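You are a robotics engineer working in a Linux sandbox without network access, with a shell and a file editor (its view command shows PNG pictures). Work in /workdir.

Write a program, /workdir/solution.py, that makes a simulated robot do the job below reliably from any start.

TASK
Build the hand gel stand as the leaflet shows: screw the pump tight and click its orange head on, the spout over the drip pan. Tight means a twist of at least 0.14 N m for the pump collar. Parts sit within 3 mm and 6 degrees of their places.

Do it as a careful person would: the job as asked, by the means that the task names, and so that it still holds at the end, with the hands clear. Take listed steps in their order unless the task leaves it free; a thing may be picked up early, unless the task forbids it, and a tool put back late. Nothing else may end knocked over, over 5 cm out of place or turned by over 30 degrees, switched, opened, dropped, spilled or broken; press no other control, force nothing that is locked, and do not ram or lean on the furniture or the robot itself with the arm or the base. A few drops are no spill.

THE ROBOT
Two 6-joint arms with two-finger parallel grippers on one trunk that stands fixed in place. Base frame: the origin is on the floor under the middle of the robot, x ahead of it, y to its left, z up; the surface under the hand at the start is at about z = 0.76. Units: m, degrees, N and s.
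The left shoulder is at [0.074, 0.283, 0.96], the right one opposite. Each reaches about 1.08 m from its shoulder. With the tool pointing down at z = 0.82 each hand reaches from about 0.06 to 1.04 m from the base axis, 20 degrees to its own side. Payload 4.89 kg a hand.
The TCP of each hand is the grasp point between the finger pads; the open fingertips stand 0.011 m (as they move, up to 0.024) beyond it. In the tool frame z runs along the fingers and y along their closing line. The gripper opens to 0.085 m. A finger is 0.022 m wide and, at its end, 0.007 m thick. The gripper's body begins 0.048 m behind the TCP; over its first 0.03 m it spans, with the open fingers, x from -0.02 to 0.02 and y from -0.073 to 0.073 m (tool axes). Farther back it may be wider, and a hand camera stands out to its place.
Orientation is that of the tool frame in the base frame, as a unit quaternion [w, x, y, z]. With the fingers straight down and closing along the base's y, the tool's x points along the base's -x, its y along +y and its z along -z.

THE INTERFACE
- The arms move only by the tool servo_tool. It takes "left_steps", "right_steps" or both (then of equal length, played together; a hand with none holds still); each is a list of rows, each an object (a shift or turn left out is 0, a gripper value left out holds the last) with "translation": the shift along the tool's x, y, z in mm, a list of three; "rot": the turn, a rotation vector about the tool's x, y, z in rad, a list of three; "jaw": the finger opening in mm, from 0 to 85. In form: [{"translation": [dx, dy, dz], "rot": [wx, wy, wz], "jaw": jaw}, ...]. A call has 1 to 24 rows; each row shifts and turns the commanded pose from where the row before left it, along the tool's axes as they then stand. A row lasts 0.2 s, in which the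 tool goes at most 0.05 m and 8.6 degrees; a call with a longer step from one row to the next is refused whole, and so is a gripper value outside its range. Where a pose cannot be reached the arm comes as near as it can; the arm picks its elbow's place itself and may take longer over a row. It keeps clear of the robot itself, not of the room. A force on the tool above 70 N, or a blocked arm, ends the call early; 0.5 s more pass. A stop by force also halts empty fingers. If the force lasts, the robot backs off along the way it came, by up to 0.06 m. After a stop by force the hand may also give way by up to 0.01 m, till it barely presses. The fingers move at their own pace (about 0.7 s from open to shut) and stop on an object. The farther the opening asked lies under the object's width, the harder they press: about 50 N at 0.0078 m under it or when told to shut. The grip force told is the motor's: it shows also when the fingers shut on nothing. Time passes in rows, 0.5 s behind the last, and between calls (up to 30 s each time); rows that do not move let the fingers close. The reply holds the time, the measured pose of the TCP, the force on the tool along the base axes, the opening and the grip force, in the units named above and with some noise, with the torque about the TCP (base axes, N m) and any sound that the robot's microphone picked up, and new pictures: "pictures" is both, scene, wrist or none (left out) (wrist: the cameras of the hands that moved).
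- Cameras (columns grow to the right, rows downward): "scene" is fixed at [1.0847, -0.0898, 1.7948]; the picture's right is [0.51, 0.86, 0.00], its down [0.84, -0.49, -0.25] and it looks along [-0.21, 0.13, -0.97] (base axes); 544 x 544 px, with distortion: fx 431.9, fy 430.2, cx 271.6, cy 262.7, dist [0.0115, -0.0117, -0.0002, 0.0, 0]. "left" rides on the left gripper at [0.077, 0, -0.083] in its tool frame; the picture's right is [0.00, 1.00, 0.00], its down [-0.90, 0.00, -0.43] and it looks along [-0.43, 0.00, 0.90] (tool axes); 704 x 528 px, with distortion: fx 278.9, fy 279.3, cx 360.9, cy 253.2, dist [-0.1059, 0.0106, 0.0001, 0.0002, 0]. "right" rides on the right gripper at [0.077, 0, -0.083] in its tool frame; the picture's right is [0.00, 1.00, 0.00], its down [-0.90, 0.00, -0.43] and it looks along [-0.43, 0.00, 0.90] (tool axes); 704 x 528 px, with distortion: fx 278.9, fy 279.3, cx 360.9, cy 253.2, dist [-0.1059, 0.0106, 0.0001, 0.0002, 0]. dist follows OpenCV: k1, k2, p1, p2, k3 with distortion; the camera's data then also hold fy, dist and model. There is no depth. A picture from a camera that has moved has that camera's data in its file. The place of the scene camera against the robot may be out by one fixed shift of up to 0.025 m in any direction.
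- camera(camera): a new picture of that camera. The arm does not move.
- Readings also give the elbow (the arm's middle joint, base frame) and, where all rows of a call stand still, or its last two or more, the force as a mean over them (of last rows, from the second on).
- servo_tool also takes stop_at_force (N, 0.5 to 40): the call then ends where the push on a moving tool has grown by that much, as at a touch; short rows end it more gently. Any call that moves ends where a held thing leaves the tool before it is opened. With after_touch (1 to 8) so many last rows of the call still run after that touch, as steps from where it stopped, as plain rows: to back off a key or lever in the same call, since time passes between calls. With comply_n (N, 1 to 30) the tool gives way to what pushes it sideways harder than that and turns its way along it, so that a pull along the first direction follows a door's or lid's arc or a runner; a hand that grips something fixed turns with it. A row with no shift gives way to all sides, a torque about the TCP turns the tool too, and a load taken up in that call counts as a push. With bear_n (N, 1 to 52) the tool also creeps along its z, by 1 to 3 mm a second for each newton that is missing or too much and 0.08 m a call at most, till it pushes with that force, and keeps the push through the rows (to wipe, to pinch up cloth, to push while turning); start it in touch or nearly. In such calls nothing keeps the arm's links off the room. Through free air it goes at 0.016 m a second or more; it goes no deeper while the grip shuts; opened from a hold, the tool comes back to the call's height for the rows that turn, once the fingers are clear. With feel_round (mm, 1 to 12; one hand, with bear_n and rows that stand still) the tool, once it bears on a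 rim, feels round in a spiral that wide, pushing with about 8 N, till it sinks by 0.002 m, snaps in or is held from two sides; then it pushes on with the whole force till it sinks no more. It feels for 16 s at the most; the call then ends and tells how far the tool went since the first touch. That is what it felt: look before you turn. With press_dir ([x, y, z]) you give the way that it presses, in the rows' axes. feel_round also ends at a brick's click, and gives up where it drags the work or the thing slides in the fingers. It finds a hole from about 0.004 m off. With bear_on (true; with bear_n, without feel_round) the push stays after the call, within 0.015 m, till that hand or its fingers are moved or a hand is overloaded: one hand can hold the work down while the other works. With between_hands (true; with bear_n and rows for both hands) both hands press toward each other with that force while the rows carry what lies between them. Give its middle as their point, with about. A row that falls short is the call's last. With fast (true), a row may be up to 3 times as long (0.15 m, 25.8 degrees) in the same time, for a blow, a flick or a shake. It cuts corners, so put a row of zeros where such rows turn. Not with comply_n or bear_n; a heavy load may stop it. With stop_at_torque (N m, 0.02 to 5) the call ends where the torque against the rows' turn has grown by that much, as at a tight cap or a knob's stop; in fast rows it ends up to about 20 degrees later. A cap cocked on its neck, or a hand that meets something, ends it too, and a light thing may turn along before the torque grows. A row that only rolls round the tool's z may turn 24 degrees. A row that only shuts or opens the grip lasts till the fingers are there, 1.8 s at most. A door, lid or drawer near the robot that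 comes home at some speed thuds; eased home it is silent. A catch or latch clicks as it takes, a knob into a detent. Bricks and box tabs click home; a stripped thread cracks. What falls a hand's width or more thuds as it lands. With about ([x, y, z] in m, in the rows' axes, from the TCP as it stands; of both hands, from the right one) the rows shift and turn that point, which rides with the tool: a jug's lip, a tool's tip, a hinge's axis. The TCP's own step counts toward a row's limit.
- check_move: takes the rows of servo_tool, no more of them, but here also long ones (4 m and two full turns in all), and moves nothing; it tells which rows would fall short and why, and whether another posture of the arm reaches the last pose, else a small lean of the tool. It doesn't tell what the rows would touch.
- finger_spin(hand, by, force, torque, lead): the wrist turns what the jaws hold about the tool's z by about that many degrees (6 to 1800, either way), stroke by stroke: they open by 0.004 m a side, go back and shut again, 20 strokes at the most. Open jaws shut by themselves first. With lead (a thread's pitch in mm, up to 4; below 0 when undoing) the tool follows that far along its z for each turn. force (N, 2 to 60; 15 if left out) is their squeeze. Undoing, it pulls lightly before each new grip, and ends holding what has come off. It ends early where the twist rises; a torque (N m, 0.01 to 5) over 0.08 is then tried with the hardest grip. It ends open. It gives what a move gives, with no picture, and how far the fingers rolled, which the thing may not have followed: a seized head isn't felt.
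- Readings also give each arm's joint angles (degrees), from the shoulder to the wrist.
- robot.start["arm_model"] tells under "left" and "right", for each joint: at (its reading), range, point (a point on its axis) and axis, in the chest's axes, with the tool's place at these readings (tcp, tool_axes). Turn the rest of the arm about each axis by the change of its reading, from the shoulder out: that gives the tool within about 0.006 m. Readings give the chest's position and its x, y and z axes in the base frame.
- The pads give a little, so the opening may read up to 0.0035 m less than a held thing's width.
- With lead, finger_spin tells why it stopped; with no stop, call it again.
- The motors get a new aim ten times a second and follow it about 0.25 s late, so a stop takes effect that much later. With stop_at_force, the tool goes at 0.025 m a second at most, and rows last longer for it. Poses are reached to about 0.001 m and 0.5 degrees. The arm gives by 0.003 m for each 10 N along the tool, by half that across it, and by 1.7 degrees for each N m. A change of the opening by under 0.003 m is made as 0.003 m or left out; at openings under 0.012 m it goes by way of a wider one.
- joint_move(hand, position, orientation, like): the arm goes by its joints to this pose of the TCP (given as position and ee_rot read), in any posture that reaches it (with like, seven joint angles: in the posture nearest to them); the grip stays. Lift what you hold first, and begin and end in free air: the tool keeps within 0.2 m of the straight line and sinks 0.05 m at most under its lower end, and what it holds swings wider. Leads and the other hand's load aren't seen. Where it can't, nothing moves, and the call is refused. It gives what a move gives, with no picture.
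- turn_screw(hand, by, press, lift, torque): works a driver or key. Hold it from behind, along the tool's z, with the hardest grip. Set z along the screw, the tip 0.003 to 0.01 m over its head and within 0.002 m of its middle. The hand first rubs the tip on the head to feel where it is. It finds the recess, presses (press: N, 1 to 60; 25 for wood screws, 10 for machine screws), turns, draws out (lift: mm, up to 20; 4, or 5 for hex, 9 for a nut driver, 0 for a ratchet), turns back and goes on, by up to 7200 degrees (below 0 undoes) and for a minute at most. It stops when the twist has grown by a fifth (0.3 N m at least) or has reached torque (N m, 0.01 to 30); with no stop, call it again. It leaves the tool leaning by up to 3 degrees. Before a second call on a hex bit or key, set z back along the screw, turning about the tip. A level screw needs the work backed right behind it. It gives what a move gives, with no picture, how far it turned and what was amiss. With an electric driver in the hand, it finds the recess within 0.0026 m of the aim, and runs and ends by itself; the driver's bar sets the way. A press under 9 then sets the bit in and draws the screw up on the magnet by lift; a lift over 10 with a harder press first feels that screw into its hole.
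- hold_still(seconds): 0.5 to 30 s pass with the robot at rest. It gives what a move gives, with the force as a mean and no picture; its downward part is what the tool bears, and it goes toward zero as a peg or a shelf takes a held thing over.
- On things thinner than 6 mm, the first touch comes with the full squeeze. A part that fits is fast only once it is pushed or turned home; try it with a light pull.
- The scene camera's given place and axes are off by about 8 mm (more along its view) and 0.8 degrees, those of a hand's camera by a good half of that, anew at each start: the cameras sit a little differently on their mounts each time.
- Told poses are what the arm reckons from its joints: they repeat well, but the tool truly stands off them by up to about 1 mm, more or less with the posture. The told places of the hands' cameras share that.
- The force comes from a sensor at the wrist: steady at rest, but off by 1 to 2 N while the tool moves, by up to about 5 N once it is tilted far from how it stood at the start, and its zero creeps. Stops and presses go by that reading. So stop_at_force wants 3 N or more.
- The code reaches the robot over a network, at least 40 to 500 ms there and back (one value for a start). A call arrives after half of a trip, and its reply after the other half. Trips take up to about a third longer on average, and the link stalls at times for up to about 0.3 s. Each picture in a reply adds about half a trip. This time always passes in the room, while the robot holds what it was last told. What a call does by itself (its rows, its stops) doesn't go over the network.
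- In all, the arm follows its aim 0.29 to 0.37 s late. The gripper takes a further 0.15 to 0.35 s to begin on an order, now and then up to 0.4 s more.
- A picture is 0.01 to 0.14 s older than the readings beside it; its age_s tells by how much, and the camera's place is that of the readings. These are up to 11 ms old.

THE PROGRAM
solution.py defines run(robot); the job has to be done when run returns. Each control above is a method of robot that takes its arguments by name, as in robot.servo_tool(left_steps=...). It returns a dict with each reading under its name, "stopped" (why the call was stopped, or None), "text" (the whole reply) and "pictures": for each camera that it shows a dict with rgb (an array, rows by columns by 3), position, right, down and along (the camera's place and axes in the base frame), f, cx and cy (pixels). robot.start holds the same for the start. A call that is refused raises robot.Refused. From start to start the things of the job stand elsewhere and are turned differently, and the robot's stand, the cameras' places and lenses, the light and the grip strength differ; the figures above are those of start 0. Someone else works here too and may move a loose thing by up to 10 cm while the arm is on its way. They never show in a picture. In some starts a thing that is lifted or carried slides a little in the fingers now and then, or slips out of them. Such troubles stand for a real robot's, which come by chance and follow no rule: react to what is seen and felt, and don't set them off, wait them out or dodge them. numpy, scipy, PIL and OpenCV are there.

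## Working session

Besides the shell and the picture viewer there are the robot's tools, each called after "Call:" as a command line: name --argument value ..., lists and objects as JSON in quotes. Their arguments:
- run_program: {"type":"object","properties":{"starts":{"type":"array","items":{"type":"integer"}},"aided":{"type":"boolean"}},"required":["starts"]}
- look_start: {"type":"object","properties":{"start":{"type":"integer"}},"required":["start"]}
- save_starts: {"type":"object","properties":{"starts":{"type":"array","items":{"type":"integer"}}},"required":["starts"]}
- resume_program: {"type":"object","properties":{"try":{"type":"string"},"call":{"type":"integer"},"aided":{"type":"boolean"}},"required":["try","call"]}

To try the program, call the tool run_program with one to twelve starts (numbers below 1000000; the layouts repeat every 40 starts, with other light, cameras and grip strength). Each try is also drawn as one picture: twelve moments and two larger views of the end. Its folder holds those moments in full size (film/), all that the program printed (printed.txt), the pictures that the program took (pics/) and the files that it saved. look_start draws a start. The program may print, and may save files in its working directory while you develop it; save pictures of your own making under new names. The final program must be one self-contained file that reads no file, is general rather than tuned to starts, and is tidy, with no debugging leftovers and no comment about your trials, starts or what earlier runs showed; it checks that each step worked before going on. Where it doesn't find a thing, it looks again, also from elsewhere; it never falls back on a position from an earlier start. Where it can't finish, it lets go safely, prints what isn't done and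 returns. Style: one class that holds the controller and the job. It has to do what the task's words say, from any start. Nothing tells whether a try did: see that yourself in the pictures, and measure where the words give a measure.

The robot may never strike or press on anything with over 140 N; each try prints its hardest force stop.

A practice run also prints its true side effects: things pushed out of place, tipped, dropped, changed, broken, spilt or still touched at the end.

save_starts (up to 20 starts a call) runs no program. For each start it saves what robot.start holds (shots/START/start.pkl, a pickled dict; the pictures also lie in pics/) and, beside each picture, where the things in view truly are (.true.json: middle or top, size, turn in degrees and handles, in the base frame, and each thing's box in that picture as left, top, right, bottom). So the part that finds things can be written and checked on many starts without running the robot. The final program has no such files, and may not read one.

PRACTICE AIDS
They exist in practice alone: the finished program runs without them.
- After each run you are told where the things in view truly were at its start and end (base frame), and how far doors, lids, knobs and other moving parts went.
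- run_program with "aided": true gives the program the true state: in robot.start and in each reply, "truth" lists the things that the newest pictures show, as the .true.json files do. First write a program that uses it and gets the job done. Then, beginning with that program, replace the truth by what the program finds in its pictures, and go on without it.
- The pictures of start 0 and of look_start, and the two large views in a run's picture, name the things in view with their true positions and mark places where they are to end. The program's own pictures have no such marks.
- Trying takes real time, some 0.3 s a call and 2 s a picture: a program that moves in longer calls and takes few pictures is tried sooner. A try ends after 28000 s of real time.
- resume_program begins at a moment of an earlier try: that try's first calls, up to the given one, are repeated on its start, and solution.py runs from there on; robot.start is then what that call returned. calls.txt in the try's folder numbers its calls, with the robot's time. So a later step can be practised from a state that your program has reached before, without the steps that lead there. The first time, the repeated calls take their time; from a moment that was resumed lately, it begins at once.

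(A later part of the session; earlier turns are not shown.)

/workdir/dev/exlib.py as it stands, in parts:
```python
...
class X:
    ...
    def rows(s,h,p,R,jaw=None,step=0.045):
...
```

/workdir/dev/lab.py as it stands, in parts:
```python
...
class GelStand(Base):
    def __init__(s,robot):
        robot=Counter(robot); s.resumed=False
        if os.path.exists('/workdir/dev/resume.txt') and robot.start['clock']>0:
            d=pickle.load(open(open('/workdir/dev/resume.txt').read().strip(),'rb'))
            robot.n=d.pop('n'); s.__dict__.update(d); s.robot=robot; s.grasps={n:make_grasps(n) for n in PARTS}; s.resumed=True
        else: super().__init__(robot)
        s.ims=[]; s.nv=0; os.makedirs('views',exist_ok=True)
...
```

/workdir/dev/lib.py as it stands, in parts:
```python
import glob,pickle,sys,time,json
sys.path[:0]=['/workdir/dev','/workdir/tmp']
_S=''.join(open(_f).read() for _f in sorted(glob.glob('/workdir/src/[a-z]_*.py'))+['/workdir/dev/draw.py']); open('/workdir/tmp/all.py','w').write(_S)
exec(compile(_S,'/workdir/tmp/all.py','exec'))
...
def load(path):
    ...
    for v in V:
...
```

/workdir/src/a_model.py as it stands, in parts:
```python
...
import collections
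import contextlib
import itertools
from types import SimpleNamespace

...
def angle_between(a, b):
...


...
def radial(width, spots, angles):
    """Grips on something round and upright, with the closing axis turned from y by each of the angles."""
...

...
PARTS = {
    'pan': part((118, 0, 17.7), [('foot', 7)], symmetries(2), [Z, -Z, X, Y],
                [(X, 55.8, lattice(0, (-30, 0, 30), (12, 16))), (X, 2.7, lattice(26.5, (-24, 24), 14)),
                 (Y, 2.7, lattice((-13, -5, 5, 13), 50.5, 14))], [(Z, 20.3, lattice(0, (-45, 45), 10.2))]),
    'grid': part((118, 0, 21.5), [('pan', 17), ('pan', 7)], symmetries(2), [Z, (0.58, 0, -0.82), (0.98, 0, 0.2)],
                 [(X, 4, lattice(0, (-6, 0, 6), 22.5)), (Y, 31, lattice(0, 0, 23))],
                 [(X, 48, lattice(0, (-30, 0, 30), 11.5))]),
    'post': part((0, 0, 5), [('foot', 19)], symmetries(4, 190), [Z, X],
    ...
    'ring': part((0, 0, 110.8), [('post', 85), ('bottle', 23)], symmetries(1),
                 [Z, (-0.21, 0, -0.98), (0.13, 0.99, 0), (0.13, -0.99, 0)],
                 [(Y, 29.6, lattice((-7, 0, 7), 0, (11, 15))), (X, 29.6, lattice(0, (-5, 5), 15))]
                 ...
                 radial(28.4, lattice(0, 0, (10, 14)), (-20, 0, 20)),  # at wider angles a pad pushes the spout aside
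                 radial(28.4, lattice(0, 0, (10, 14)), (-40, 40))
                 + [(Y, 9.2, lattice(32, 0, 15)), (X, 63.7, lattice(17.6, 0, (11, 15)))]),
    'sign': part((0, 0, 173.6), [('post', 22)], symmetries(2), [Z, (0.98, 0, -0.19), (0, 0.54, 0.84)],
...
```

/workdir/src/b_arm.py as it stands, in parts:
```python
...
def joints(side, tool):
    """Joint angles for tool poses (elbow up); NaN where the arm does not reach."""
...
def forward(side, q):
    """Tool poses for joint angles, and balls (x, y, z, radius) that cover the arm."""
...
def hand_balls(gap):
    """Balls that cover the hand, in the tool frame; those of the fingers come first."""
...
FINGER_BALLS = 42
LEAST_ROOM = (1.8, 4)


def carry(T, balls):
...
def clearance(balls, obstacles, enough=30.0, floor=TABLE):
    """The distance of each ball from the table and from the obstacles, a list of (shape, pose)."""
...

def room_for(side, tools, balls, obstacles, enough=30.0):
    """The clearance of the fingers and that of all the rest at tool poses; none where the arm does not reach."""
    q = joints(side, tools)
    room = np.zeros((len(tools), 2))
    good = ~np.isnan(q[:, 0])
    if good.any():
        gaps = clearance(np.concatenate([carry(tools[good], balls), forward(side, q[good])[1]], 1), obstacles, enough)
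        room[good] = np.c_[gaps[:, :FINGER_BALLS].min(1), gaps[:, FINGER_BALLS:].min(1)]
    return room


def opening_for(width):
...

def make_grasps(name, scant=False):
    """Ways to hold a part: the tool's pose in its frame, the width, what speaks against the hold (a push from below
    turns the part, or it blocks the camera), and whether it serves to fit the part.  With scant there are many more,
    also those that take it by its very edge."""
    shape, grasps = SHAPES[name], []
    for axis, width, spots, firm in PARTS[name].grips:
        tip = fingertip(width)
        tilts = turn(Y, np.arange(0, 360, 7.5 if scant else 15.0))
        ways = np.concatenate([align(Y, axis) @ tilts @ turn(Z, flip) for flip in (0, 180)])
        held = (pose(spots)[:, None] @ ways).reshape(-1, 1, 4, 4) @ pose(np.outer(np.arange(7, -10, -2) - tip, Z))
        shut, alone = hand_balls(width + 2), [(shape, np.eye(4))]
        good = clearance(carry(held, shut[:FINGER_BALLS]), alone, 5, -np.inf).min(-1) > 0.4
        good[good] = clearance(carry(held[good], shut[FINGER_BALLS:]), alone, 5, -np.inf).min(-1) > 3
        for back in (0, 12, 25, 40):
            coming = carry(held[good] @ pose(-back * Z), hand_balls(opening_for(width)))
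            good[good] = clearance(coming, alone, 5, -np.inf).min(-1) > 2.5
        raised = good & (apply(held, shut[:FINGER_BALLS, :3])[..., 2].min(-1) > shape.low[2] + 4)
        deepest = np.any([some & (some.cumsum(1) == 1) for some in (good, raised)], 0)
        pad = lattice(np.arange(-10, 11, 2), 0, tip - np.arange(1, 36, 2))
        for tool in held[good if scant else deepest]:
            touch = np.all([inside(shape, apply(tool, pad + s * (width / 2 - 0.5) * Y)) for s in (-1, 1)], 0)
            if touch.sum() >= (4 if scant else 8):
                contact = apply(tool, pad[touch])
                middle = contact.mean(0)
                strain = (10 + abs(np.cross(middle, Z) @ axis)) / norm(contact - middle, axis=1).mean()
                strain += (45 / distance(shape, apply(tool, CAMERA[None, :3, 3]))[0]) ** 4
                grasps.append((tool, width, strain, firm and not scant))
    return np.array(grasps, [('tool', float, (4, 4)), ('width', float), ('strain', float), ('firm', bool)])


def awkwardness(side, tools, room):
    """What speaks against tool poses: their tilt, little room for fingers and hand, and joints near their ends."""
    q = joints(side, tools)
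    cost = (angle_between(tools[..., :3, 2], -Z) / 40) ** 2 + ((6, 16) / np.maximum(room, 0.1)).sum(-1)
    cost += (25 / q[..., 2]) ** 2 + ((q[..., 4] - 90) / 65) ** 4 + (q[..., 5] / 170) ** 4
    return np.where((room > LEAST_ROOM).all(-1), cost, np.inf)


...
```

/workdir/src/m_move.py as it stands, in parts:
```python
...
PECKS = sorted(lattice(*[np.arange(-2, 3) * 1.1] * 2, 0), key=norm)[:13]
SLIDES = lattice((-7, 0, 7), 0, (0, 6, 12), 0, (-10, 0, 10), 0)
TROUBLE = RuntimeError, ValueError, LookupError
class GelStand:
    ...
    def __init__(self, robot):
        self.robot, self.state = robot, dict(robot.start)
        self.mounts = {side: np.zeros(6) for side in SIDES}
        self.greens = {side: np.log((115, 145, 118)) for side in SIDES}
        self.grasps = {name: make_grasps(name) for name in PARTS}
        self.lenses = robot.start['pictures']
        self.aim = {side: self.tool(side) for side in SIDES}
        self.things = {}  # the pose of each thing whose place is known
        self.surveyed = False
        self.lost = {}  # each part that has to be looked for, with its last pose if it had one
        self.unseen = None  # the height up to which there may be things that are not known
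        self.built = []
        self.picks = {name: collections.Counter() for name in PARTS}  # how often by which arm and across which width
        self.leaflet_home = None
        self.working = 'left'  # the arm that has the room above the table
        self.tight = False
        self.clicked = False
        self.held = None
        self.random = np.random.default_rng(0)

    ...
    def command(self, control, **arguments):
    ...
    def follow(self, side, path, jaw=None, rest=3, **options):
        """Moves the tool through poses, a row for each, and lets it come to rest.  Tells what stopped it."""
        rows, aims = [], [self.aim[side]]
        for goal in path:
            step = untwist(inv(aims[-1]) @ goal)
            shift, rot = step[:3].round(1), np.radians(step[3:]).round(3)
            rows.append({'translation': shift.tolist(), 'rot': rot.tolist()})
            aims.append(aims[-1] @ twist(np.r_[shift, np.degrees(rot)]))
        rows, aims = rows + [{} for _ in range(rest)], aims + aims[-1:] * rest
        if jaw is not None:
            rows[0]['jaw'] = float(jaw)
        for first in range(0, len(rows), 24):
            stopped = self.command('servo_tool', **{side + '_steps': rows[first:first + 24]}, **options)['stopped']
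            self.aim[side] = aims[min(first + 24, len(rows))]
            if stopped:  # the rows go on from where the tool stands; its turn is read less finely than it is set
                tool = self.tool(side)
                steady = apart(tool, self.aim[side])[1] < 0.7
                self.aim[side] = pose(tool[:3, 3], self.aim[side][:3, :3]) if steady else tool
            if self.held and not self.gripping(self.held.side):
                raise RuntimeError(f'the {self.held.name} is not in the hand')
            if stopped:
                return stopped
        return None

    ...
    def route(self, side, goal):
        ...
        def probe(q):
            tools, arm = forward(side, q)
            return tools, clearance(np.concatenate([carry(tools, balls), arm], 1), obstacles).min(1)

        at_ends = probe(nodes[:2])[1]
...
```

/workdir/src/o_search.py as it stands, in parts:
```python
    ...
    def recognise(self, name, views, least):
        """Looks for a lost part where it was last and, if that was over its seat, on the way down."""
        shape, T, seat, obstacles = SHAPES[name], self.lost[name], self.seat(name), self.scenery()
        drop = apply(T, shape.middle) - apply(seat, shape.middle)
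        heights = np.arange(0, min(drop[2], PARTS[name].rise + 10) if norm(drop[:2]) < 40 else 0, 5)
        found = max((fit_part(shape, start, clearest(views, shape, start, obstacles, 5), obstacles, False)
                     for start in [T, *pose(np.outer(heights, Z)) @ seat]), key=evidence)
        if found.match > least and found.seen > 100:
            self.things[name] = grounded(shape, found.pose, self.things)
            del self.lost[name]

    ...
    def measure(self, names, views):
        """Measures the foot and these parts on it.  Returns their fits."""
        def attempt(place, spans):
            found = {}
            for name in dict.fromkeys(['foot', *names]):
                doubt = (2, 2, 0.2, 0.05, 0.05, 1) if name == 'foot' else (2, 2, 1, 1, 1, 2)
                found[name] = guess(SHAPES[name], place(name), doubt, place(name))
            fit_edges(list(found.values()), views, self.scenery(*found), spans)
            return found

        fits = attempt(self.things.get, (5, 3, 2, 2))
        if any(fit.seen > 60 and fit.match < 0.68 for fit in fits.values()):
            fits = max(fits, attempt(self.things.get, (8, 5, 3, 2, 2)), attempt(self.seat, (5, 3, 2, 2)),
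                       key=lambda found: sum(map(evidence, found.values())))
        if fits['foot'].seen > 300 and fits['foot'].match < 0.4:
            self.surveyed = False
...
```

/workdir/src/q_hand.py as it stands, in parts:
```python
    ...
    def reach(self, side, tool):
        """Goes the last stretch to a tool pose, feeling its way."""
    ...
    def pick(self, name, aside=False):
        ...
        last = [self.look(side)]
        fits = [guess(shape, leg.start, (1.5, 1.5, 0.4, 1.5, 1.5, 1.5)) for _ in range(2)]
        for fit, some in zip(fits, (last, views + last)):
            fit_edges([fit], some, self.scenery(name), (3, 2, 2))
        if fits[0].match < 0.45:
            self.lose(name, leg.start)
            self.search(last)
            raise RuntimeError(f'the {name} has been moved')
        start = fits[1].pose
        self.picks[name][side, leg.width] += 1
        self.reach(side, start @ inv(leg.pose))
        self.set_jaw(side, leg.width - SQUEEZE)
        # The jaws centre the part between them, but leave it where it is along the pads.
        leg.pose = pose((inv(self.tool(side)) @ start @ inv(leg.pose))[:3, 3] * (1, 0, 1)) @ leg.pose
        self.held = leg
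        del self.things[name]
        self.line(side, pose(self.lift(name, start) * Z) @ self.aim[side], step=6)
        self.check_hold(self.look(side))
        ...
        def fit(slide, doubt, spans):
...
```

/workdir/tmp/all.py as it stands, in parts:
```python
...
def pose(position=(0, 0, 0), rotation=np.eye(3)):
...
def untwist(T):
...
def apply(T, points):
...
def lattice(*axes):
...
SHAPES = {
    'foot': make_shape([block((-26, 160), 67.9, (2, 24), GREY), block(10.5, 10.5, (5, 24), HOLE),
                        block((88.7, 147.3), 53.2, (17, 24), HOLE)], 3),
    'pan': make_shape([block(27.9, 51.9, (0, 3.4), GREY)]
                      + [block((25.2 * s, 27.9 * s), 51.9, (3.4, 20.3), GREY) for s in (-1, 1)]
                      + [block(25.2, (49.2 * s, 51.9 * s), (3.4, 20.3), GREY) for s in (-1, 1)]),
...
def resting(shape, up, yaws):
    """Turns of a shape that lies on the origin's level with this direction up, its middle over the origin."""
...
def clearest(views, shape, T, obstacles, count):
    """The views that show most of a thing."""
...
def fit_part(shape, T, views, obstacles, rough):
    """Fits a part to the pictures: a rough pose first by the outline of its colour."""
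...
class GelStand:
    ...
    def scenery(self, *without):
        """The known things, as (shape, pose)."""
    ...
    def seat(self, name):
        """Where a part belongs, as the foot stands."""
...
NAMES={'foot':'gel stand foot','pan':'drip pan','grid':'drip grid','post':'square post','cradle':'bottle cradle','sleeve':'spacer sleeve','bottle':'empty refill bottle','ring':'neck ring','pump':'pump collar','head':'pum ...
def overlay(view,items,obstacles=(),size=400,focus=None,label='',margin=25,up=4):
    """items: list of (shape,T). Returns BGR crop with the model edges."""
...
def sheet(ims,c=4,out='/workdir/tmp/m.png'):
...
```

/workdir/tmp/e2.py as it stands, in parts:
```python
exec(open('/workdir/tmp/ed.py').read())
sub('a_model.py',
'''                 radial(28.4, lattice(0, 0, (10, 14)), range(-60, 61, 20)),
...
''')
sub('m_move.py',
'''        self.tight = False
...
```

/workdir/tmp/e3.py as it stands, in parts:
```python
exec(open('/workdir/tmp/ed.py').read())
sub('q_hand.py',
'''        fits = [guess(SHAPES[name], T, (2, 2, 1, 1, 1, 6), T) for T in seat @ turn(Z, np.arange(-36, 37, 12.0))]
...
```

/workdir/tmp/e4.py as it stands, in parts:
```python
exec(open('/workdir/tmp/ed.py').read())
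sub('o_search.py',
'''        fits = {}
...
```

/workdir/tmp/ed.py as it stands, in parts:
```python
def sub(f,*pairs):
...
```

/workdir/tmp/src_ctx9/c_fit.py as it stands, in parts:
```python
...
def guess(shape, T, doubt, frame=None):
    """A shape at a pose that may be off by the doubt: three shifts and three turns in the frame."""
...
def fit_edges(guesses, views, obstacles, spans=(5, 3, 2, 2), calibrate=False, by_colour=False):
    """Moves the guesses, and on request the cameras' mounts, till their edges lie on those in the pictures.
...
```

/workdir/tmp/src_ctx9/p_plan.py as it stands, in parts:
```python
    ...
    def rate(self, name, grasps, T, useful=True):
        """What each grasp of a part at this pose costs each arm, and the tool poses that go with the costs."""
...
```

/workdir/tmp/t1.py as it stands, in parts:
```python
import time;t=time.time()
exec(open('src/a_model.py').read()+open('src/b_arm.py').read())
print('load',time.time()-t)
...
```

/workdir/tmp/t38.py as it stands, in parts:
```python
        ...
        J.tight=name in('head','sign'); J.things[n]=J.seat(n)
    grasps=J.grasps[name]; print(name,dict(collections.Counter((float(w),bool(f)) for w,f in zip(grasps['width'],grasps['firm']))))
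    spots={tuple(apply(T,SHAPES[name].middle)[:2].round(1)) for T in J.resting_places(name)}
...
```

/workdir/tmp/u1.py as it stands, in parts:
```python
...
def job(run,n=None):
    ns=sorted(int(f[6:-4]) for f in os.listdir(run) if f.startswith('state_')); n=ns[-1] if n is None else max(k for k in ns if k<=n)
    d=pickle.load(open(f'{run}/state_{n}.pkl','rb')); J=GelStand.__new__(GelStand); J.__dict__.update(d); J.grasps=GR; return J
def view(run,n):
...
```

```bash
cd /workdir; ls runs/049_start116/views | sort -n | tail -14 | tr '\n' ' '; cat > tmp/t40.py <<'E'
exec(open('/workdir/tmp/u1.py').read())
run='runs/049_start116'; J=job(run,467); ns=[n for n in sorted(int(f[:-4]) for f in os.listdir(run+'/views')) if 467<n<=475]; V=[view(run,n) for n in ns]
tr=1000*np.array(V[-1].truth[NAMES['bottle']]['centre']); print(ns,tr)
for sh in lattice((-2.5,0,2.5),(-2.5,0,2.5),0):
    g=guess(SHAPES['bottle'],J.seat('bottle')@pose(sh),(2,2,1,1,1,2)); fit_edges([g],V,J.scenery('bottle'),(3,2,2))
    print(sh,'%.2f/%d'%(g.match,g.seen),untwist(inv(J.seat('bottle'))@g.pose),apply(g.pose,g.shape.middle)-tr)
sheet([overlay(v,[(g.shape,g.pose)],J.scenery('bottle'),label='x',size=460) for v in V],3,'tmp/o.png')
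E
python tmp/t40.py; cat src/c_fit.py
```

```text
465.pkl 467.pkl 470.pkl 473.pkl 475.pkl 480.pkl 482.pkl 486.pkl 491.pkl 493.pkl 495.pkl 497.pkl 505.pkl 508.pkl [470, 473, 475] [654.  33. 850.]
[-2.5 -2.5  0. ] 0.52/1046 [-2.32 -2.6   0.35  0.21  0.02 -1.28] [ 2.   -0.55 -0.18]
[-2.5  0.   0. ] 0.38/1071 [-2.61  0.76 -0.17  0.51  0.21  1.17] [ 2.09 -3.63 -0.7 ]
[-2.5  2.5  0. ] 0.35/1112 [-2.46  2.03 -0.22 -0.24  0.11 -0.37] [ 2.04 -5.61 -0.76]
[ 0.  -2.5  0. ] 0.80/1046 [-0.36 -3.27  0.15  0.13 -0.04 -1.88] [ 0.1   0.04 -0.38]
[0. 0. 0.] 0.49/1069 [-0.03  0.36  0.11  0.38 -0.02  0.31] [-0.27 -3.34 -0.42]
[0.  2.5 0. ] 0.34/1129 [ 0.51  0.98 -0.06 -0.91 -0.47  0.34] [-0.37 -5.2  -0.6 ]
[ 2.5 -2.5  0. ] 0.39/1115 [ 1.61 -3.74 -0.19 -0.54  0.43 -0.54] [-2.33 -0.11 -0.72]
[2.5 0.  0. ] 0.44/1132 [ 2.35 -0.06 -0.47  0.04 -0.14 -0.25] [-2.53 -3.25 -1.  ]
[2.5 2.5 0. ] 0.44/1137 [ 1.65  2.24 -0.24 -0.07  0.35 -1.28] [-2.3  -5.65 -0.78]


# ---------------------------------------------------------------------------------------------------- pictures
def make_view(camera, picture, mount, balls):
    """A picture with its camera.  The mount, shared by all views of a camera, corrects the camera's told place."""
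    u, _, v = np.linalg.svd(np.c_[picture['right'], picture['down'], picture['along']])
    return SimpleNamespace(camera=camera, image=np.array(picture['rgb'], np.uint8), mount=mount, balls=balls,
                           told=pose(1000 * np.array(picture['position']), u @ v), lens=picture['dist'],
                           focus=np.array([picture['f'], picture['fy']]),
                           middle=np.array([picture['cx'], picture['cy']]), colours=None, carried=[])


def eye_of(view):
    return view.told @ twist(view.mount)


def project(view, points):
    """Pixels of points in the camera's frame."""
    flat = points[..., :2] / np.maximum(points[..., 2:], 1)
    square = np.minimum(flat[..., :1] ** 2 + flat[..., 1:] ** 2, 4)
    return flat * (1 + view.lens[0] * square + view.lens[1] * square ** 2) * view.focus + view.middle


def sample(image, pixels, blend=cv2.INTER_LINEAR):
    flat = np.asarray(pixels, np.float32).reshape(-1, 2)
    padded = np.zeros((len(flat) // 512 + 1, 512, 2), np.float32)
    padded.reshape(-1, 2)[:len(flat)] = flat
    values = cv2.remap(image, padded, None, blend, borderMode=cv2.BORDER_REPLICATE)
    return values.reshape(-1, image.shape[2])[:len(flat)].reshape(pixels.shape[:-1] + (-1,)).astype(np.float32)


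def in_sight(view, points, obstacles=()):
    """Which points the view shows: inside the picture, and hidden neither by the robot nor by the obstacles."""
    camera = eye_of(view)
    eye = camera[:3, 3]
    pixels = project(view, apply(inv(camera), points))
    seen = ((pixels > 6) & (pixels < np.array(view.image.shape[1::-1]) - 7)).all(1)
    seen &= (points - eye) @ camera[:3, 2] > 20
    if not seen.any():
        return seen
    way, length = unit(points[seen] - eye), norm(points[seen] - eye, axis=1)
    axis = unit(way.mean(0))
    spread = angle_between(way, axis).max()

    def in_cone(centres, radii):
        far = norm(centres - eye, axis=-1)
        wide = np.degrees(np.arcsin(np.minimum(radii / far, 1)))
        return (far - radii < length.max()) & ((angle_between(centres - eye, axis) < spread + wide) | (far < radii))

    balls = view.balls[in_cone(view.balls[:, :3], view.balls[:, 3] + 1)]
    balls = balls[(balls[:, :3] - eye) @ camera[:3, 2] > balls[:, 3]]
    along = np.minimum(way @ (balls[:, :3] - eye).T, length[:, None] + 2)
    miss = norm(balls[:, :3] - eye, axis=1) ** 2 - 2 * along * (way @ (balls[:, :3] - eye).T) + along ** 2
    free = (miss > (balls[:, 3] + 1) ** 2).all(1)
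    for shape, T in [*obstacles, *view.carried]:
        if in_cone(apply(T, shape.middle), shape.radius):
            free &= ~hidden(shape, apply(inv(T), eye), apply(inv(T), points[seen]))
    seen[seen] = free
    return seen


def outline(view, shape, T, obstacles, outer_only=False):
    """The edge points of a shape that a view shows, in the shape's frame, with their pixels' normals and weights.
    On request only those against the background, with their normals pointing out."""
    to_camera = inv(eye_of(view)) @ T
    eye = inv(to_camera)[:3, 3]
    points, ways = [shape.edge], [shape.edge_way]
    for k in np.flatnonzero(shape.round & shape.solid):
        x, y, _ = eye - shape.centre[k]
        radius, _, half = shape.half[k]
        if np.hypot(x, y) > 1.2 * radius:
            for a in np.arctan2(y, x) + np.array([-1, 1]) * np.arccos(radius / np.hypot(x, y)):
                heights = np.linspace(-half, half, int(half) + 2)[1:-1]
                points.append(shape.centre[k] + lattice(radius * np.cos(a), radius * np.sin(a), heights))
                ways.append(np.tile(Z, (len(heights), 1)))
    points, ways = np.concatenate(points), np.concatenate(ways)
    keep = ~hidden(shape, eye, points)
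    keep[keep] = in_sight(view, apply(T, points[keep]), obstacles)
    points, ways = points[keep], ways[keep]
    if outer_only:
        ray = unit(points - eye)
        beside = points + np.multiply.outer((0.7, 5, -0.7, -5), unit(np.cross(ways, ray)))
        free = ~hidden(shape, eye, (eye + 2 * (beside - eye)).reshape(-1, 3)).reshape(2, 2, -1).any(1)
        for k in np.flatnonzero(shape.paint & (shape.colour != shape.tint)):
            free &= (abs(points - shape.centre[k]) > shape.half[k] + 0.1).any(1)
        points, ways = np.r_[points[free[0]], points[free[1]]], np.r_[ways[free[0]], -ways[free[1]]]
    along = project(view, apply(to_camera, points + ways)) - project(view, apply(to_camera, points))
    return points, unit(along)[:, ::-1] * (1, -1), np.minimum(norm(along, axis=1), 1.5)


def nearest_edges(view, pixels, normals, span, colour=None):
    """For each pixel the way along its normal to the best edge within the span, and how plain that edge is.
    With a colour, only edges at which that colour ends count."""
    offsets = np.arange(-span - 2, span + 2.01, 0.5)
    line = pixels[:, None] + offsets[:, None] * normals[:, None]
    lines = line + np.multiply.outer((-1.5, 0, 1.5), normals[:, None, ::-1] * (1, -1))
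    if colour is None:
        profile = sample(view.image, lines, cv2.INTER_CUBIC).mean(0)
        slope = 2 * norm(gaussian_filter1d(profile, 1.2, axis=1, order=1), axis=2)
    else:
        profile = 30 / 255 * sample(view.colours, lines).mean(0)[..., [colour]]
        slope = 2 * np.maximum(-gaussian_filter1d(profile[..., 0], 1.5, axis=1, order=1), 0)
    before, at, after, offsets = slope[:, 3:-5], slope[:, 4:-4], slope[:, 5:-3], offsets[4:-4]
    score = np.where((at >= before) & (at > after), np.sqrt(at) * np.exp(-(offsets / span) ** 2), 0)
    best = np.arange(len(pixels)), score.argmax(1)
    fine = 0.25 * (before - after)[best] / np.minimum((before - 2 * at + after)[best], -1e-6)
    faint = 2.5 + profile.mean((1, 2)) / 25
    return offsets[best[1]] + np.clip(fine, -0.5, 0.5), np.minimum(at[best] / faint, 1) ** 2 * (score[best] > 0)


def guess(shape, T, doubt, frame=None):
    """A shape at a pose that may be off by the doubt: three shifts and three turns in the frame."""
    frame = pose(apply(T, shape.middle)) if frame is None else frame
    return SimpleNamespace(shape=shape, pose=T, frame=frame, doubt=np.array(doubt, float), match=0.0, seen=0.0)


def fit_edges(guesses, views, obstacles, spans=(5, 3, 2, 2), calibrate=False, by_colour=False):
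    """Moves the guesses, and on request the cameras' mounts, till their edges lie on those in the pictures.
    Each guess is told how much edge was in sight (seen) and what share of that was found (match)."""
    mounts = {view.camera: view.mount for view in views} if calibrate else {}
    doubts = [g.doubt for g in guesses] + [(0.3, 0.3, 0.3, 0.04, 0.04, 0.04)] * len(views)
    doubts += [(4, 4, 8, 0.5, 0.5, 0.5)] * len(mounts)
    spread = np.diag(np.ravel(doubts) ** 2)
    for j, view in enumerate(views, len(guesses)):  # blurred, bevelled edges leave a small thing's distance in doubt
        first = guesses[0].shape
        way = apply(inv(eye_of(view)) @ guesses[0].pose, first.middle) * 0.4 / np.median(first.high - first.low)
        spread[6 * j:6 * j + 3, 6 * j:6 * j + 3] += np.outer(way, way)
    prior = inv(spread)
    state = np.zeros((len(doubts), 6))
    state[len(guesses) + len(views):] = np.reshape(list(mounts.values()), (-1, 6))
    starts = [inv(g.frame) @ g.pose for g in guesses]
    for span in spans:
        found = []
        for (i, g), (j, view) in itertools.product(enumerate(guesses), enumerate(views, len(guesses))):
            others = obstacles + [(o.shape, o.pose) for o in guesses if o is not g]
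            points, normals, weights = outline(view, g.shape, g.pose, others, by_colour)
            if len(points):
                pixels = project(view, apply(inv(eye_of(view) @ twist(state[j])) @ g.pose, points))
                offsets, plain = nearest_edges(view, pixels, normals, span, g.shape.tint if by_colour else None)
                found.append((i, j, view, points, normals, pixels + offsets[:, None] * normals, weights, plain))
        for _ in range(3):
            matrix, pull, tally = prior.copy(), prior @ state.ravel(), np.zeros((len(guesses), 2))
            for i, j, view, points, normals, targets, weights, plain in found:
                g, camera = guesses[i], eye_of(view) @ twist(state[j])
                seen = apply(inv(camera) @ g.pose, points)
                misses = ((project(view, seen + np.r_[[0 * X], np.eye(3) / 10][:, None]) - targets) * normals).sum(-1)
                miss, slope = misses[0], 10 * (misses[1:] - misses[0]).T
                push = slope @ camera[:3, :3].T @ g.frame[:3, :3]
                lever = apply(inv(g.frame) @ g.pose, points)
                by_camera = -np.c_[slope, np.radians(np.cross(seen, slope))]
                blocks = {i: np.c_[push, np.radians(np.cross(lever, push))], j: by_camera}
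                if calibrate:
                    blocks[len(guesses) + len(views) + list(mounts).index(view.camera)] = by_camera
                jacobian = np.hstack(list(blocks.values()))
                index = np.concatenate([6 * k + np.arange(6) for k in blocks])
                trust = weights * plain / (1 + (miss / (0.3 * span)) ** 2) ** 2 * min(1.0, 300 / weights.sum())
                matrix[np.ix_(index, index)] += jacobian.T @ (jacobian * trust[:, None])
                pull[index] += jacobian.T @ (trust * miss)
                tally[i] += weights @ (plain * np.exp(-miss ** 2)), weights.sum()
            state -= np.linalg.solve(matrix, pull).reshape(-1, 6)
            for g, start, step, (match, seen) in zip(guesses, starts, state, tally):
                g.pose, g.match, g.seen = g.frame @ twist(step) @ start, match / max(seen, 1), seen
            for mount, step in zip(mounts.values(), state[len(guesses) + len(views):]):
                mount[:] = step
```

View /workdir/tmp/o.png

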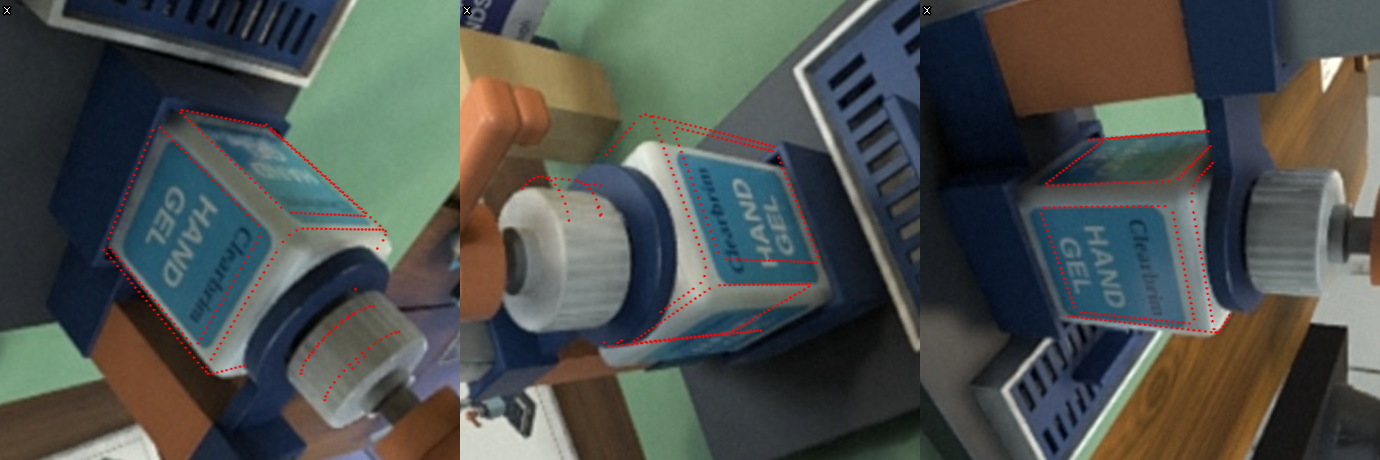

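```bash
cd /workdir; cp -r src tmp/src_ctx10; cat > tmp/e1.py <<'E'
exec(open('/workdir/tmp/ed.py').read())
sub('a_model.py','import contextlib\n','import contextlib\nimport functools\n',
"""                 [(X, 48, lattice(0, (-30, 0, 30), 11.5))]),""",
"""                 [(X, 48, lattice(0, (-30, 0, 30), 11.5)), (Y, 2.5, lattice((-15, 15), 44.85, (-3, 3)))]),""",
"[Z, (-0.21, 0, -0.98), (0.13, 0.99, 0), (0.13, -0.99, 0)],","[Z, (-0.21, 0, -0.98), (0.13, 0.99, 0), (0.13, -0.99, 0), X],",
"""                 radial(28.4, lattice(0, 0, (10, 14)), (-40, 40))
                 + [(Y, 9.2, lattice(32, 0, 15)), (X, 63.7, lattice(17.6, 0, (11, 15)))]),""",
"""                 radial(28.4, lattice(0, 0, (10, 14)), (-40, 40)) + radial(26, lattice(0, 0, (1, 4)), (-78, 78))
                 + radial(63.6, lattice(18, 0, (8, 11, 14)), (-78, 78)) + [(Y, 9.2, lattice(32, 0, 15))]),""")
sub('b_arm.py',
'''def room_for(side, tools, balls, obstacles, enough=30.0):
    """The clearance of the fingers and that of all the rest at tool poses; none where the arm does not reach."""
    q = joints(side, tools)
    room = np.zeros((len(tools), 2))
    good = ~np.isnan(q[:, 0])
    if good.any():
        gaps = clearance(np.concatenate([carry(tools[good], balls), forward(side, q[good])[1]], 1), obstacles, enough)
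        room[good] = np.c_[gaps[:, :FINGER_BALLS].min(1), gaps[:, FINGER_BALLS:].min(1)]
    return room
''','''def room_at(side, q, balls, obstacles):
    """For joint angles the clearance of the fingers and that of all the rest, also from the arm's own long links."""
    tools, arm = forward(side, q)
    hand = carry(tools, balls)
    gaps = clearance(np.concatenate([hand, arm], 1), obstacles)
    rest = gaps[:, FINGER_BALLS:].min(1)
    for a, b in LONG_LINKS:
        way, offsets = arm[:, [b], :3] - arm[:, [a], :3], hand[:, ::2, :3] - arm[:, [a], :3]
        offsets -= way * np.clip(offsets @ way.swapaxes(1, 2) / (way @ way.swapaxes(1, 2)), 0, 1)
        rest = np.minimum(rest, (norm(offsets, axis=2) - balls[::2, 3]).min(1) - arm[:, a, 3] - OWN_ROOM)
    return np.c_[gaps[:, :FINGER_BALLS].min(1), rest]


def room_for(side, tools, balls, obstacles):
    """The same for tool poses; there is no room where the arm does not reach."""
    q = joints(side, tools)
    room = np.zeros((len(tools), 2))
    good = ~np.isnan(q[:, 0])
    if good.any():
        room[good] = room_at(side, q[good], balls, obstacles)
    return room
'''.replace('hand[:, ::2, :3]','hand[..., :3]').replace('balls[::2, 3]','balls[:, 3]'),
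'LEAST_ROOM = (1.8, 4)\n','LONG_LINKS = (0, 11), (15, 28)  # the first and last ball of the upper arm and of the forearm\nLEAST_ROOM = (1.8, 4)\nOWN_ROOM = 18.0\n',
'def make_grasps(name, scant=False):','@functools.cache\ndef make_grasps(name, scant=False):',
'''def awkwardness(side, tools, room):''','''def turning_grasps(name):
    """For each two ways in which a part can lie, the few grasps that best take it from the one to the other."""
    grasps = make_grasps(name, scant=True)
    costs = np.full((len(PARTS[name].rests), len(grasps)), np.inf)
    for (cost, up), twin, width in itertools.product(zip(costs, PARTS[name].rests), PARTS[name].same,
                                                     np.unique(grasps['width'])):
        mine, balls = grasps['width'] == width, np.r_[hand_balls(width), hand_balls(opening_for(width))]
        tools = resting(SHAPES[name], up, 0) @ twin @ grasps['tool'][mine]
        room = (tools[:, 2, :3] @ balls[:, :3].T + tools[:, 2, 3:] - balls[:, 3]).min(1)
        effort = (angle_between(tools[:, :3, 2], -Z) / 40) ** 2 + 6 / np.clip(room, 0.1, 12)
        cost[mine] = np.minimum(cost[mine], np.where((room > 2) & (abs(tools[:, 2, 1]) < 0.8), effort, np.inf))
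    pairs = [one + other + grasps['strain'] for one, other in itertools.combinations(costs, 2)]
    return grasps[sorted({k for cost in pairs for k in np.argsort(cost)[:5] if np.isfinite(cost[k])})]


def awkwardness(side, tools, room):''')
sub('m_move.py',
"""            tools, arm = forward(side, q)
            return tools, clearance(np.concatenate([carry(tools, balls), arm], 1), obstacles).min(1)
""","""            return forward(side, q)[0], room_at(side, q, balls, obstacles).min(1)
""",
"""            stopped = self.command('servo_tool', **{side + '_steps': rows[first:first + 24]}, **options)['stopped']
""","""            reply = self.command('servo_tool', **{side + '_steps': rows[first:first + 24]}, **options)
            stopped = reply['stopped'] or ('out of reach' if 'out of reach' in reply['text'] else None)
""",
"""        self.grasps = {name: make_grasps(name) for name in PARTS}
""","",
"""        self.unseen = None  #""","""        self.origins = {}  # where each part was last taken from
        self.unseen = None  #""",
"SLIDES =","NUDGES = pose(lattice((-2.5, 0, 2.5), (-2.5, 0, 2.5), 0))\nSLIDES =")
sub('o_search.py',
'''"""Looks for a lost part where it was last and, if that was over its seat, on the way down."""''',
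'''"""Looks for a lost part where it was last, where it was taken from and on the way down to its seat."""''',
"""        found = max((fit_part(shape, start, clearest(views, shape, start, obstacles, 5), obstacles, False)
                     for start in [T, *pose(np.outer(heights, Z)) @ seat]), key=evidence)""",
"""        found = max((fit_part(shape, start, clearest(views, shape, start, obstacles, 5), obstacles, False)
                     for start in [T, self.origins.get(name, T), *pose(np.outer(heights, Z)) @ seat]), key=evidence)""",
"""        def attempt(place, spans):
            found = {}
            for name in dict.fromkeys(['foot', *names]):
                doubt = (2, 2, 0.2, 0.05, 0.05, 1) if name == 'foot' else (2, 2, 1, 1, 1, 2)
                found[name] = guess(SHAPES[name], place(name), doubt, place(name))
            fit_edges(list(found.values()), views, self.scenery(*found), spans)
            return found

        fits = attempt(self.things.get, (5, 3, 2, 2))
        if any(fit.seen > 60 and fit.match < 0.68 for fit in fits.values()):
            fits = max(fits, attempt(self.things.get, (8, 5, 3, 2, 2)), attempt(self.seat, (5, 3, 2, 2)),
                       key=lambda found: sum(map(evidence, found.values())))
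""","""        def attempt(spans, **moved):
            found = {}
            for name in dict.fromkeys(['foot', *names]):
                doubt = (2, 2, 0.2, 0.05, 0.05, 1) if name == 'foot' else (2, 2, 1, 1, 1, 2)
                found[name] = guess(SHAPES[name], T := moved.get(name, self.things[name]), doubt, T)
            fit_edges(list(found.values()), views, self.scenery(*found), spans)
            return found

        fits = attempt((5, 3, 2, 2))
        for poor in [name for name, fit in fits.items() if fit.seen > 60 and fit.match < 0.68]:
            places = {name: fit.pose for name, fit in fits.items()}
            tries = [attempt((4, 3, 2, 2), **{**places, poor: T}) for T in NUDGES @ self.seat(poor)]
            best = max(attempt((8, 5, 3, 2, 2)), *tries, key=lambda found: sum(map(evidence, found.values())))
            if best[poor].match > fits[poor].match + 0.04:
                fits = best
""")
sub('q_hand.py',"""        start = fits[1].pose
""","""        start = self.origins[name] = fits[1].pose
""")
E
python tmp/e1.py; grep -n "self.grasps" src/*.py; cat tmp/ed.py
```

```text
src/p_plan.py:60:        grasps, T = self.grasps[name], self.things[name]
src/p_plan.py:93:            if name != 'pan' and self.rate(name, self.grasps[name], now[name]).cost.min() > 12:
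src/p_plan.py:126:        grasps = np.r_[self.grasps[name], make_grasps(name, scant=True)]
src/q_hand.py:137:            grasp = np.array([(inv(held.pose), held.width, 0, False)], self.grasps[held.name].dtype)
src/q_hand.py:265:        grasps, T = self.grasps['head'][self.grasps['head']['firm']], self.things['head']
def sub(f,*pairs):
    f='/workdir/'+(f if '/' in f else 'src/'+f); s=open(f).read()
    for a,b in zip(pairs[::2],pairs[1::2]):
        assert s.count(a)==1,(f,a,s.count(a)); s=s.replace(a,b)
    open(f,'w').write(s)
```

```bash
cd /workdir; cat > tmp/e2.py <<'E'
exec(open('/workdir/tmp/ed.py').read())
sub('b_arm.py','def turning_grasps(name):','@functools.cache\ndef turning_grasps(name):',
"""    return grasps[sorted({k for cost in pairs for k in np.argsort(cost)[:5] if np.isfinite(cost[k])})]
""","""    best = grasps[sorted({k for cost in pairs for k in np.argsort(cost)[:5] if np.isfinite(cost[k])})]
    best['strain'] += 10  # a full hold is better, where there is one
    return best
""")
sub('p_plan.py',"        grasps, T = self.grasps[name], self.things[name]\n        if self.rate(name, grasps, T).cost.min() > 9:",
"        grasps, T = np.r_[make_grasps(name), turning_grasps(name)], self.things[name]\n        if self.rate(name, make_grasps(name), T).cost.min() > 9:",
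"self.rate(name, self.grasps[name], now[name])","self.rate(name, make_grasps(name), now[name])",
"np.r_[self.grasps[name], make_grasps(name, scant=True)]","np.r_[make_grasps(name), make_grasps(name, scant=True)]")
sub('q_hand.py',"self.grasps[held.name].dtype","make_grasps(held.name).dtype",
"""        grasps, T = self.grasps['head'][self.grasps['head']['firm']], self.things['head']
""","""        grasps, T = make_grasps('head')[make_grasps('head')['firm']], self.things['head']
""")
E
python tmp/e2.py; sed -i 's/grasps=J.grasps\[name\]/grasps=np.r_[make_grasps(name),turning_grasps(name)]/' tmp/t38.py; sed -i "s/s.grasps={n:make_grasps(n) for n in PARTS}; //" dev/lab.py; sed -i "s/J.grasps=GR; return J/J.__dict__.setdefault('origins',{}); return J/; s/^GR=.*//" tmp/u1.py
export OMP_NUM_THREADS=1 OPENBLAS_NUM_THREADS=1; python tmp/t39.py grid,head; python tmp/t38.py pan,grid,ring,head
```

```text
grid {4.0: 498, 31.0: 92, 48.0: 1680, 2.5: 350} 1.8s
        [0. 0. 1.]   3/4  s1   n1026        -           5/31 s4   n54          -           6/31 s5   n34     5/4  s2   n816 
  [ 0.6  0.  -0.8]        -           3/2  s4   n350    4/2  s2   n114    4/2  s5   n278    4/2  s2   n186         -        
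     [1.  0.  0.2]   5/31 s4   n54     4/2  s2   n114    3/2  s2   n168    7/2  s5   n52     3/2  s2   n148         -        
     [-0.  0. -1.]        -           4/2  s5   n278    7/2  s5   n52     3/48 s2   n872    6/2  s4   n114    7/48 s2   n362 
     [ 1.  0. -0.]   6/31 s5   n34     4/2  s2   n186    3/2  s2   n148    6/2  s4   n114    3/2  s2   n220         -        
  [-0.  -1.   0.2]   5/4  s2   n816         -                -           7/48 s2   n362         -           3/48 s2   n1826
head {28.4: 3296, 26.0: 400, 9.2: 486} 2.2s
        [0. 0. 1.]   3/28 s4   n1317        -                -                -        
     [-0. -0. -1.]        -           3/26 s4   n440    8/26 s4   n21     8/26 s4   n21  
  [-0.2  1.   0.1]        -           8/26 s4   n21     4/26 s4   n42          -        
  [-0.2 -1.   0.1]        -           8/26 s4   n21          -           4/26 s4   n42  
pan {(55.8, True): 256, (2.7, True): 72, (20.3, False): 73, (55.8, False): 10, (2.7, False): 5}
                seat    4/3       4/3        -         -       10/3   
          [0. 0. 1.]    4/3       3/56       -        7/3       8/56  
       [-0. -0. -1.]     -         -        7/56       -         -    
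          [1. 0. 0.]     -        7/3        -        3/20      6/20  
          [0. 1. 0.]   10/3       8/56       -        6/20      3/20  
grid {(4.0, True): 54, (31.0, True): 9, (48.0, False): 180, (2.5, False): 61, (31.0, False): 5}
                seat    4/4       3/4        -         -         -         -        6/4   
          [0. 0. 1.]    3/4       3/4        -         -         -         -        7/4   
    [ 0.6  0.  -0.8]     -         -        4/2       7/2       4/2       5/2        -    
       [1.  0.  0.2]     -         -        7/2       7/2        -        6/2        -    
       [-0.  0. -1.]     -         -        4/2        -        3/48     10/2        -    
       [ 1.  0. -0.]     -         -        5/2       6/2      10/2       4/2        -    
    [-0.  -1.   0.2]    6/4       7/4        -         -         -         -        3/48  
ring {(29.6, True): 366, (48.0, True): 114, (29.6, False): 20}
                seat    9/30      7/30       -        8/30      8/30       -    
          [0. 0. 1.]    7/30      3/30       -        8/30      7/30      7/30  
    [-0.2  0.  -1. ]     -         -        4/30       -         -       12/30  
       [0.1 1.  0. ]    8/30      8/30       -        5/30       -         -    
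    [ 0.1 -1.   0. ]    8/30      7/30       -         -        5/30       -    
          [1. 0. 0.]     -        7/30     12/30       -         -        4/30  
head {(28.4, True): 324, (28.4, False): 136, (26.0, False): 78, (9.2, False): 44}
                seat    4/28      4/28       -         -         -    
          [0. 0. 1.]    4/28      4/28       -         -         -    
       [-0. -0. -1.]     -         -        4/26     12/26      9/26  
    [-0.2  1.   0.1]     -         -       12/26      4/26       -    
    [-0.2 -1.   0.1]     -         -        9/26       -        4/26  
```

```bash
cd /workdir; sed -i 's/radial(63.6, lattice(18, 0, (8, 11, 14)), (-78, 78))/radial(63.9, lattice(17.8, 0, (8, 11, 14)), (-84, 84))/' src/a_model.py; cat > tmp/t41.py <<'E'
exec(open('/workdir/dev/lib.py').read())
for name in sys.argv[1].split(','):
    G=turning_grasps(name); print(name)
    for g in G:
        out=[]
        for up in PARTS[name].rests:
            best=None
            for tool in resting(SHAPES[name],up,0)@PARTS[name].same@g['tool']:
                B=[carry(tool,hand_balls(w)) for w in (g['width'],opening_for(g['width']))]; h=np.minimum(*[b[:,2]-b[:,3] for b in B])
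                if h.min()>1.8 and abs(tool[2,1])<.8: best='t%3.0f f%4.1f b%4.0f'%(angle_between(tool[:3,2],-Z),h[:42].min(),h[42:].min())
            out.append(best or ' '*16)
        print('%5.1f s%4.1f'%(g['width'],g['strain']-10),g['tool'][:3,3].round(),*out,sep=' | ')
E
python tmp/t41.py pan,grid,head,ring
```

```text
pan
 55.8 s 2.5 | [-0. 11. -7.] |                  | t 30 f 5.8 b  34 |                  | t 60 f44.2 b  19
 55.8 s 2.8 | [-0. 12. -9.] |                  | t 30 f 7.5 b  36 |                  | t 60 f45.2 b  20
 55.8 s 2.4 | [ 0. -8. -9.] |                  | t 22 f 7.2 b  38 |                  | t 68 f43.2 b  38
 55.8 s 2.4 | [-0.  8. -9.] |                  | t 23 f 7.2 b  38 |                  | t 68 f43.2 b  38
 55.8 s 2.5 | [  0. -11.  -7.] |                  | t 30 f 5.8 b  34 |                  | t 60 f44.2 b  19
 55.8 s 2.0 | [ 0. -7. 28.] | t 30 f 6.5 b  35 |                  |                  | t 60 f40.2 b  15
 55.8 s 2.1 | [ 0. -9. 27.] | t 38 f 5.7 b  31 |                  |                  | t 52 f40.5 b  33
 55.8 s 2.1 | [-0.  9. 27.] | t 38 f 5.7 b  31 |                  |                  | t 52 f40.5 b  33
 55.8 s 1.7 | [-0.  6. 27.] | t 30 f 4.8 b  33 |                  |                  | t 60 f39.2 b  14
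 55.8 s 2.0 | [-0.  7. 28.] | t 30 f 6.5 b  35 |                  |                  | t 60 f40.2 b  15
  2.7 s 2.0 | [10. 50. 32.] | t 52 f 8.7 b  26 |                  | t 38 f12.6 b  38 |                 
  2.7 s 1.8 | [ 9. 50. 32.] | t 38 f 6.9 b  32 |                  | t 52 f14.0 b  31 |                 
  2.7 s 1.8 | [-9. 50. 32.] | t 38 f 6.9 b  32 |                  | t 52 f14.0 b  31 |                 
  2.7 s 1.8 | [-9. 50. 32.] | t 38 f 6.9 b  32 |                  | t 52 f14.0 b   9 |                 
  2.7 s 2.0 | [-10.  50.  32.] | t 52 f 8.7 b  26 |                  | t 37 f12.6 b  38 |                 
 20.3 s 1.1 | [ 13. -55.  10.] |                  |                  | t 38 f16.1 b  41 | t 52 f84.3 b 101
 20.3 s 1.1 | [-13. -55.  10.] |                  |                  | t 37 f16.1 b  41 | t 52 f84.3 b 101
 20.3 s 1.1 | [ 13. -55.  10.] |                  |                  | t 38 f16.1 b  41 | t 52 f84.3 b  79
 20.3 s 1.1 | [-13.  55.  10.] |                  |                  | t 38 f16.1 b  41 | t 52 f84.3 b 101
 20.3 s 1.1 | [13. 55. 10.] |                  |                  | t 37 f16.1 b  41 | t 52 f84.3 b 101
grid
 31.0 s 3.6 | [-7.  0. 40.] | t 23 f14.5 b  46 |                  | t 56 f14.6 b  29
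 31.0 s 3.9 | [10.  0. 40.] | t 30 f15.3 b  44 |                  | t 48 f16.3 b  21
 31.0 s 3.9 | [-10.   0.  40.] | t 30 f15.3 b  44 |                  | t 48 f16.3 b  21
 31.0 s 3.6 | [ 7.  0. 40.] | t 23 f14.5 b  46 |                  | t 56 f14.6 b  29
 31.0 s 3.9 | [10.  0. 40.] | t 30 f15.3 b  44 |                  | t 48 f16.3 b  36
  2.5 s 1.7 | [12. 45. -7.] |                  | t 47 f12.7 b  20 | t 19 f 5.8 b  38
  2.5 s 1.6 | [12. 45. -7.] |                  | t 47 f12.7 b  33 | t 19 f 5.8 b  38
  2.5 s 1.9 | [14. 45. -7.] |                  | t 47 f14.0 b  34 | t 19 f 7.7 b  40
  2.5 s 1.6 | [-12.  45.  -7.] |                  | t 47 f12.7 b  33 | t 19 f 5.8 b  38
  2.5 s 1.9 | [-14.  45.  -7.] |                  | t 47 f14.0 b  34 | t 19 f 7.7 b  40
head
 26.0 s 3.4 | [-4. 17. -9.] |                  | t 60 f 6.7 b  19 | t 36 f 4.5 b  31 |                 
 26.0 s 2.8 | [-3. 16. -8.] |                  | t 52 f 4.2 b  21 | t 43 f 4.0 b  21 |                 
 26.0 s 3.5 | [ -4.  17. -10.] |                  | t 52 f 5.5 b  22 | t 43 f 5.4 b  22 |                 
 26.0 s 3.3 | [-4. 19. -7.] |                  | t 60 f 4.7 b  17 | t 36 f 6.5 b  32 |                 
 26.0 s 3.2 | [ -3.  14. -10.] |                  | t 45 f 4.9 b  18 | t 51 f 3.3 b  21 |                 
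 26.0 s 3.4 | [ -4. -17.  -9.] |                  | t 60 f 6.7 b  19 |                  | t 36 f 4.5 b  31
 26.0 s 2.8 | [ -3. -16.  -8.] |                  | t 53 f 4.2 b  21 |                  | t 43 f 4.0 b  21
 26.0 s 3.5 | [ -4. -17. -10.] |                  | t 53 f 5.5 b  22 |                  | t 43 f 5.4 b  22
 26.0 s 3.3 | [ -4. -19.  -7.] |                  | t 60 f 4.7 b  17 |                  | t 36 f 6.5 b  32
 26.0 s 3.2 | [ -3. -14. -10.] |                  | t 45 f 4.9 b  18 |                  | t 51 f 3.3 b  21
ring
 29.6 s 2.7 | [15.  0. 28.] | t 52 f 5.7 b  23 |                  |                  |                  | t 38 f 5.5 b  31
 29.6 s 2.4 | [15.  0. -6.] |                  | t 65 f 5.6 b   8 |                  |                  | t 38 f 5.5 b  31
 29.6 s 2.3 | [13.  0. -9.] |                  | t 57 f 6.9 b  21 |                  |                  | t 45 f 4.0 b  17
 29.6 s 2.8 | [ 14.   0. -10.] |                  | t 57 f 8.0 b  22 |                  |                  | t 45 f 5.4 b  18
 29.6 s 2.6 | [16.  0. -8.] |                  | t 57 f 5.2 b  19 |                  |                  | t 45 f 6.8 b  19
 29.6 s 2.8 | [17.  0. 28.] | t 45 f 4.3 b  26 |                  |                  |                  | t 45 f 8.1 b  21
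 29.6 s 2.9 | [ 13.   0. -12.] |                  | t 42 f 6.8 b  26 |                  |                  | t 60 f 7.1 b  19
 29.6 s 2.6 | [12.  0. 32.] | t 30 f 6.7 b  35 |                  |                  |                  | t 60 f 6.1 b  18
 29.6 s 2.6 | [14.  0. 29.] | t 45 f 5.5 b  27 |                  |                  |                  | t 45 f 5.3 b  18
 29.6 s 3.1 | [16.  0. 31.] | t 45 f 6.9 b  28 |                  |                  |                  | t 45 f 6.7 b  19
 29.6 s 3.4 | [-0. 16. 31.] | t 52 f 8.5 b  25 |                  | t 38 f 5.1 b  28 |                  |                 
 29.6 s 3.4 | [-0. 13. 33.] | t 45 f 9.8 b  31 |                  | t 45 f 3.8 b  18 |                  |                 
 29.6 s 3.0 | [  0. -13.  34.] | t 23 f 8.3 b  40 |                  |                  | t 68 f 7.8 b   6 |                 
 29.6 s 3.2 | [  0. -15.  32.] | t 30 f 7.3 b  36 |                  |                  | t 60 f 8.3 b  18 |                 
 29.6 s 3.9 | [  0. -16.  34.] | t 30 f 9.0 b  38 |                  |                  | t 60 f 9.3 b  19 |                 
 29.6 s 3.2 | [-0. 15. 32.] | t 30 f 7.3 b  36 |                  | t 60 f 8.3 b  18 |                  |                 
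 29.6 s 3.9 | [-0. 16. 34.] | t 30 f 9.0 b  38 |                  | t 60 f 9.3 b  19 |                  |                 
 29.6 s 3.0 | [-0. 13. 34.] | t 23 f 8.3 b  40 |                  | t 68 f 7.8 b   6 |                  |                 
 29.6 s 3.4 | [  0. -13.  33.] | t 45 f 9.8 b  31 |                  |                  | t 45 f 3.8 b  18 |                 
 29.6 s 3.4 | [  0. -16.  31.] | t 52 f 8.5 b  25 |                  |                  | t 38 f 5.1 b  28 |                 
```

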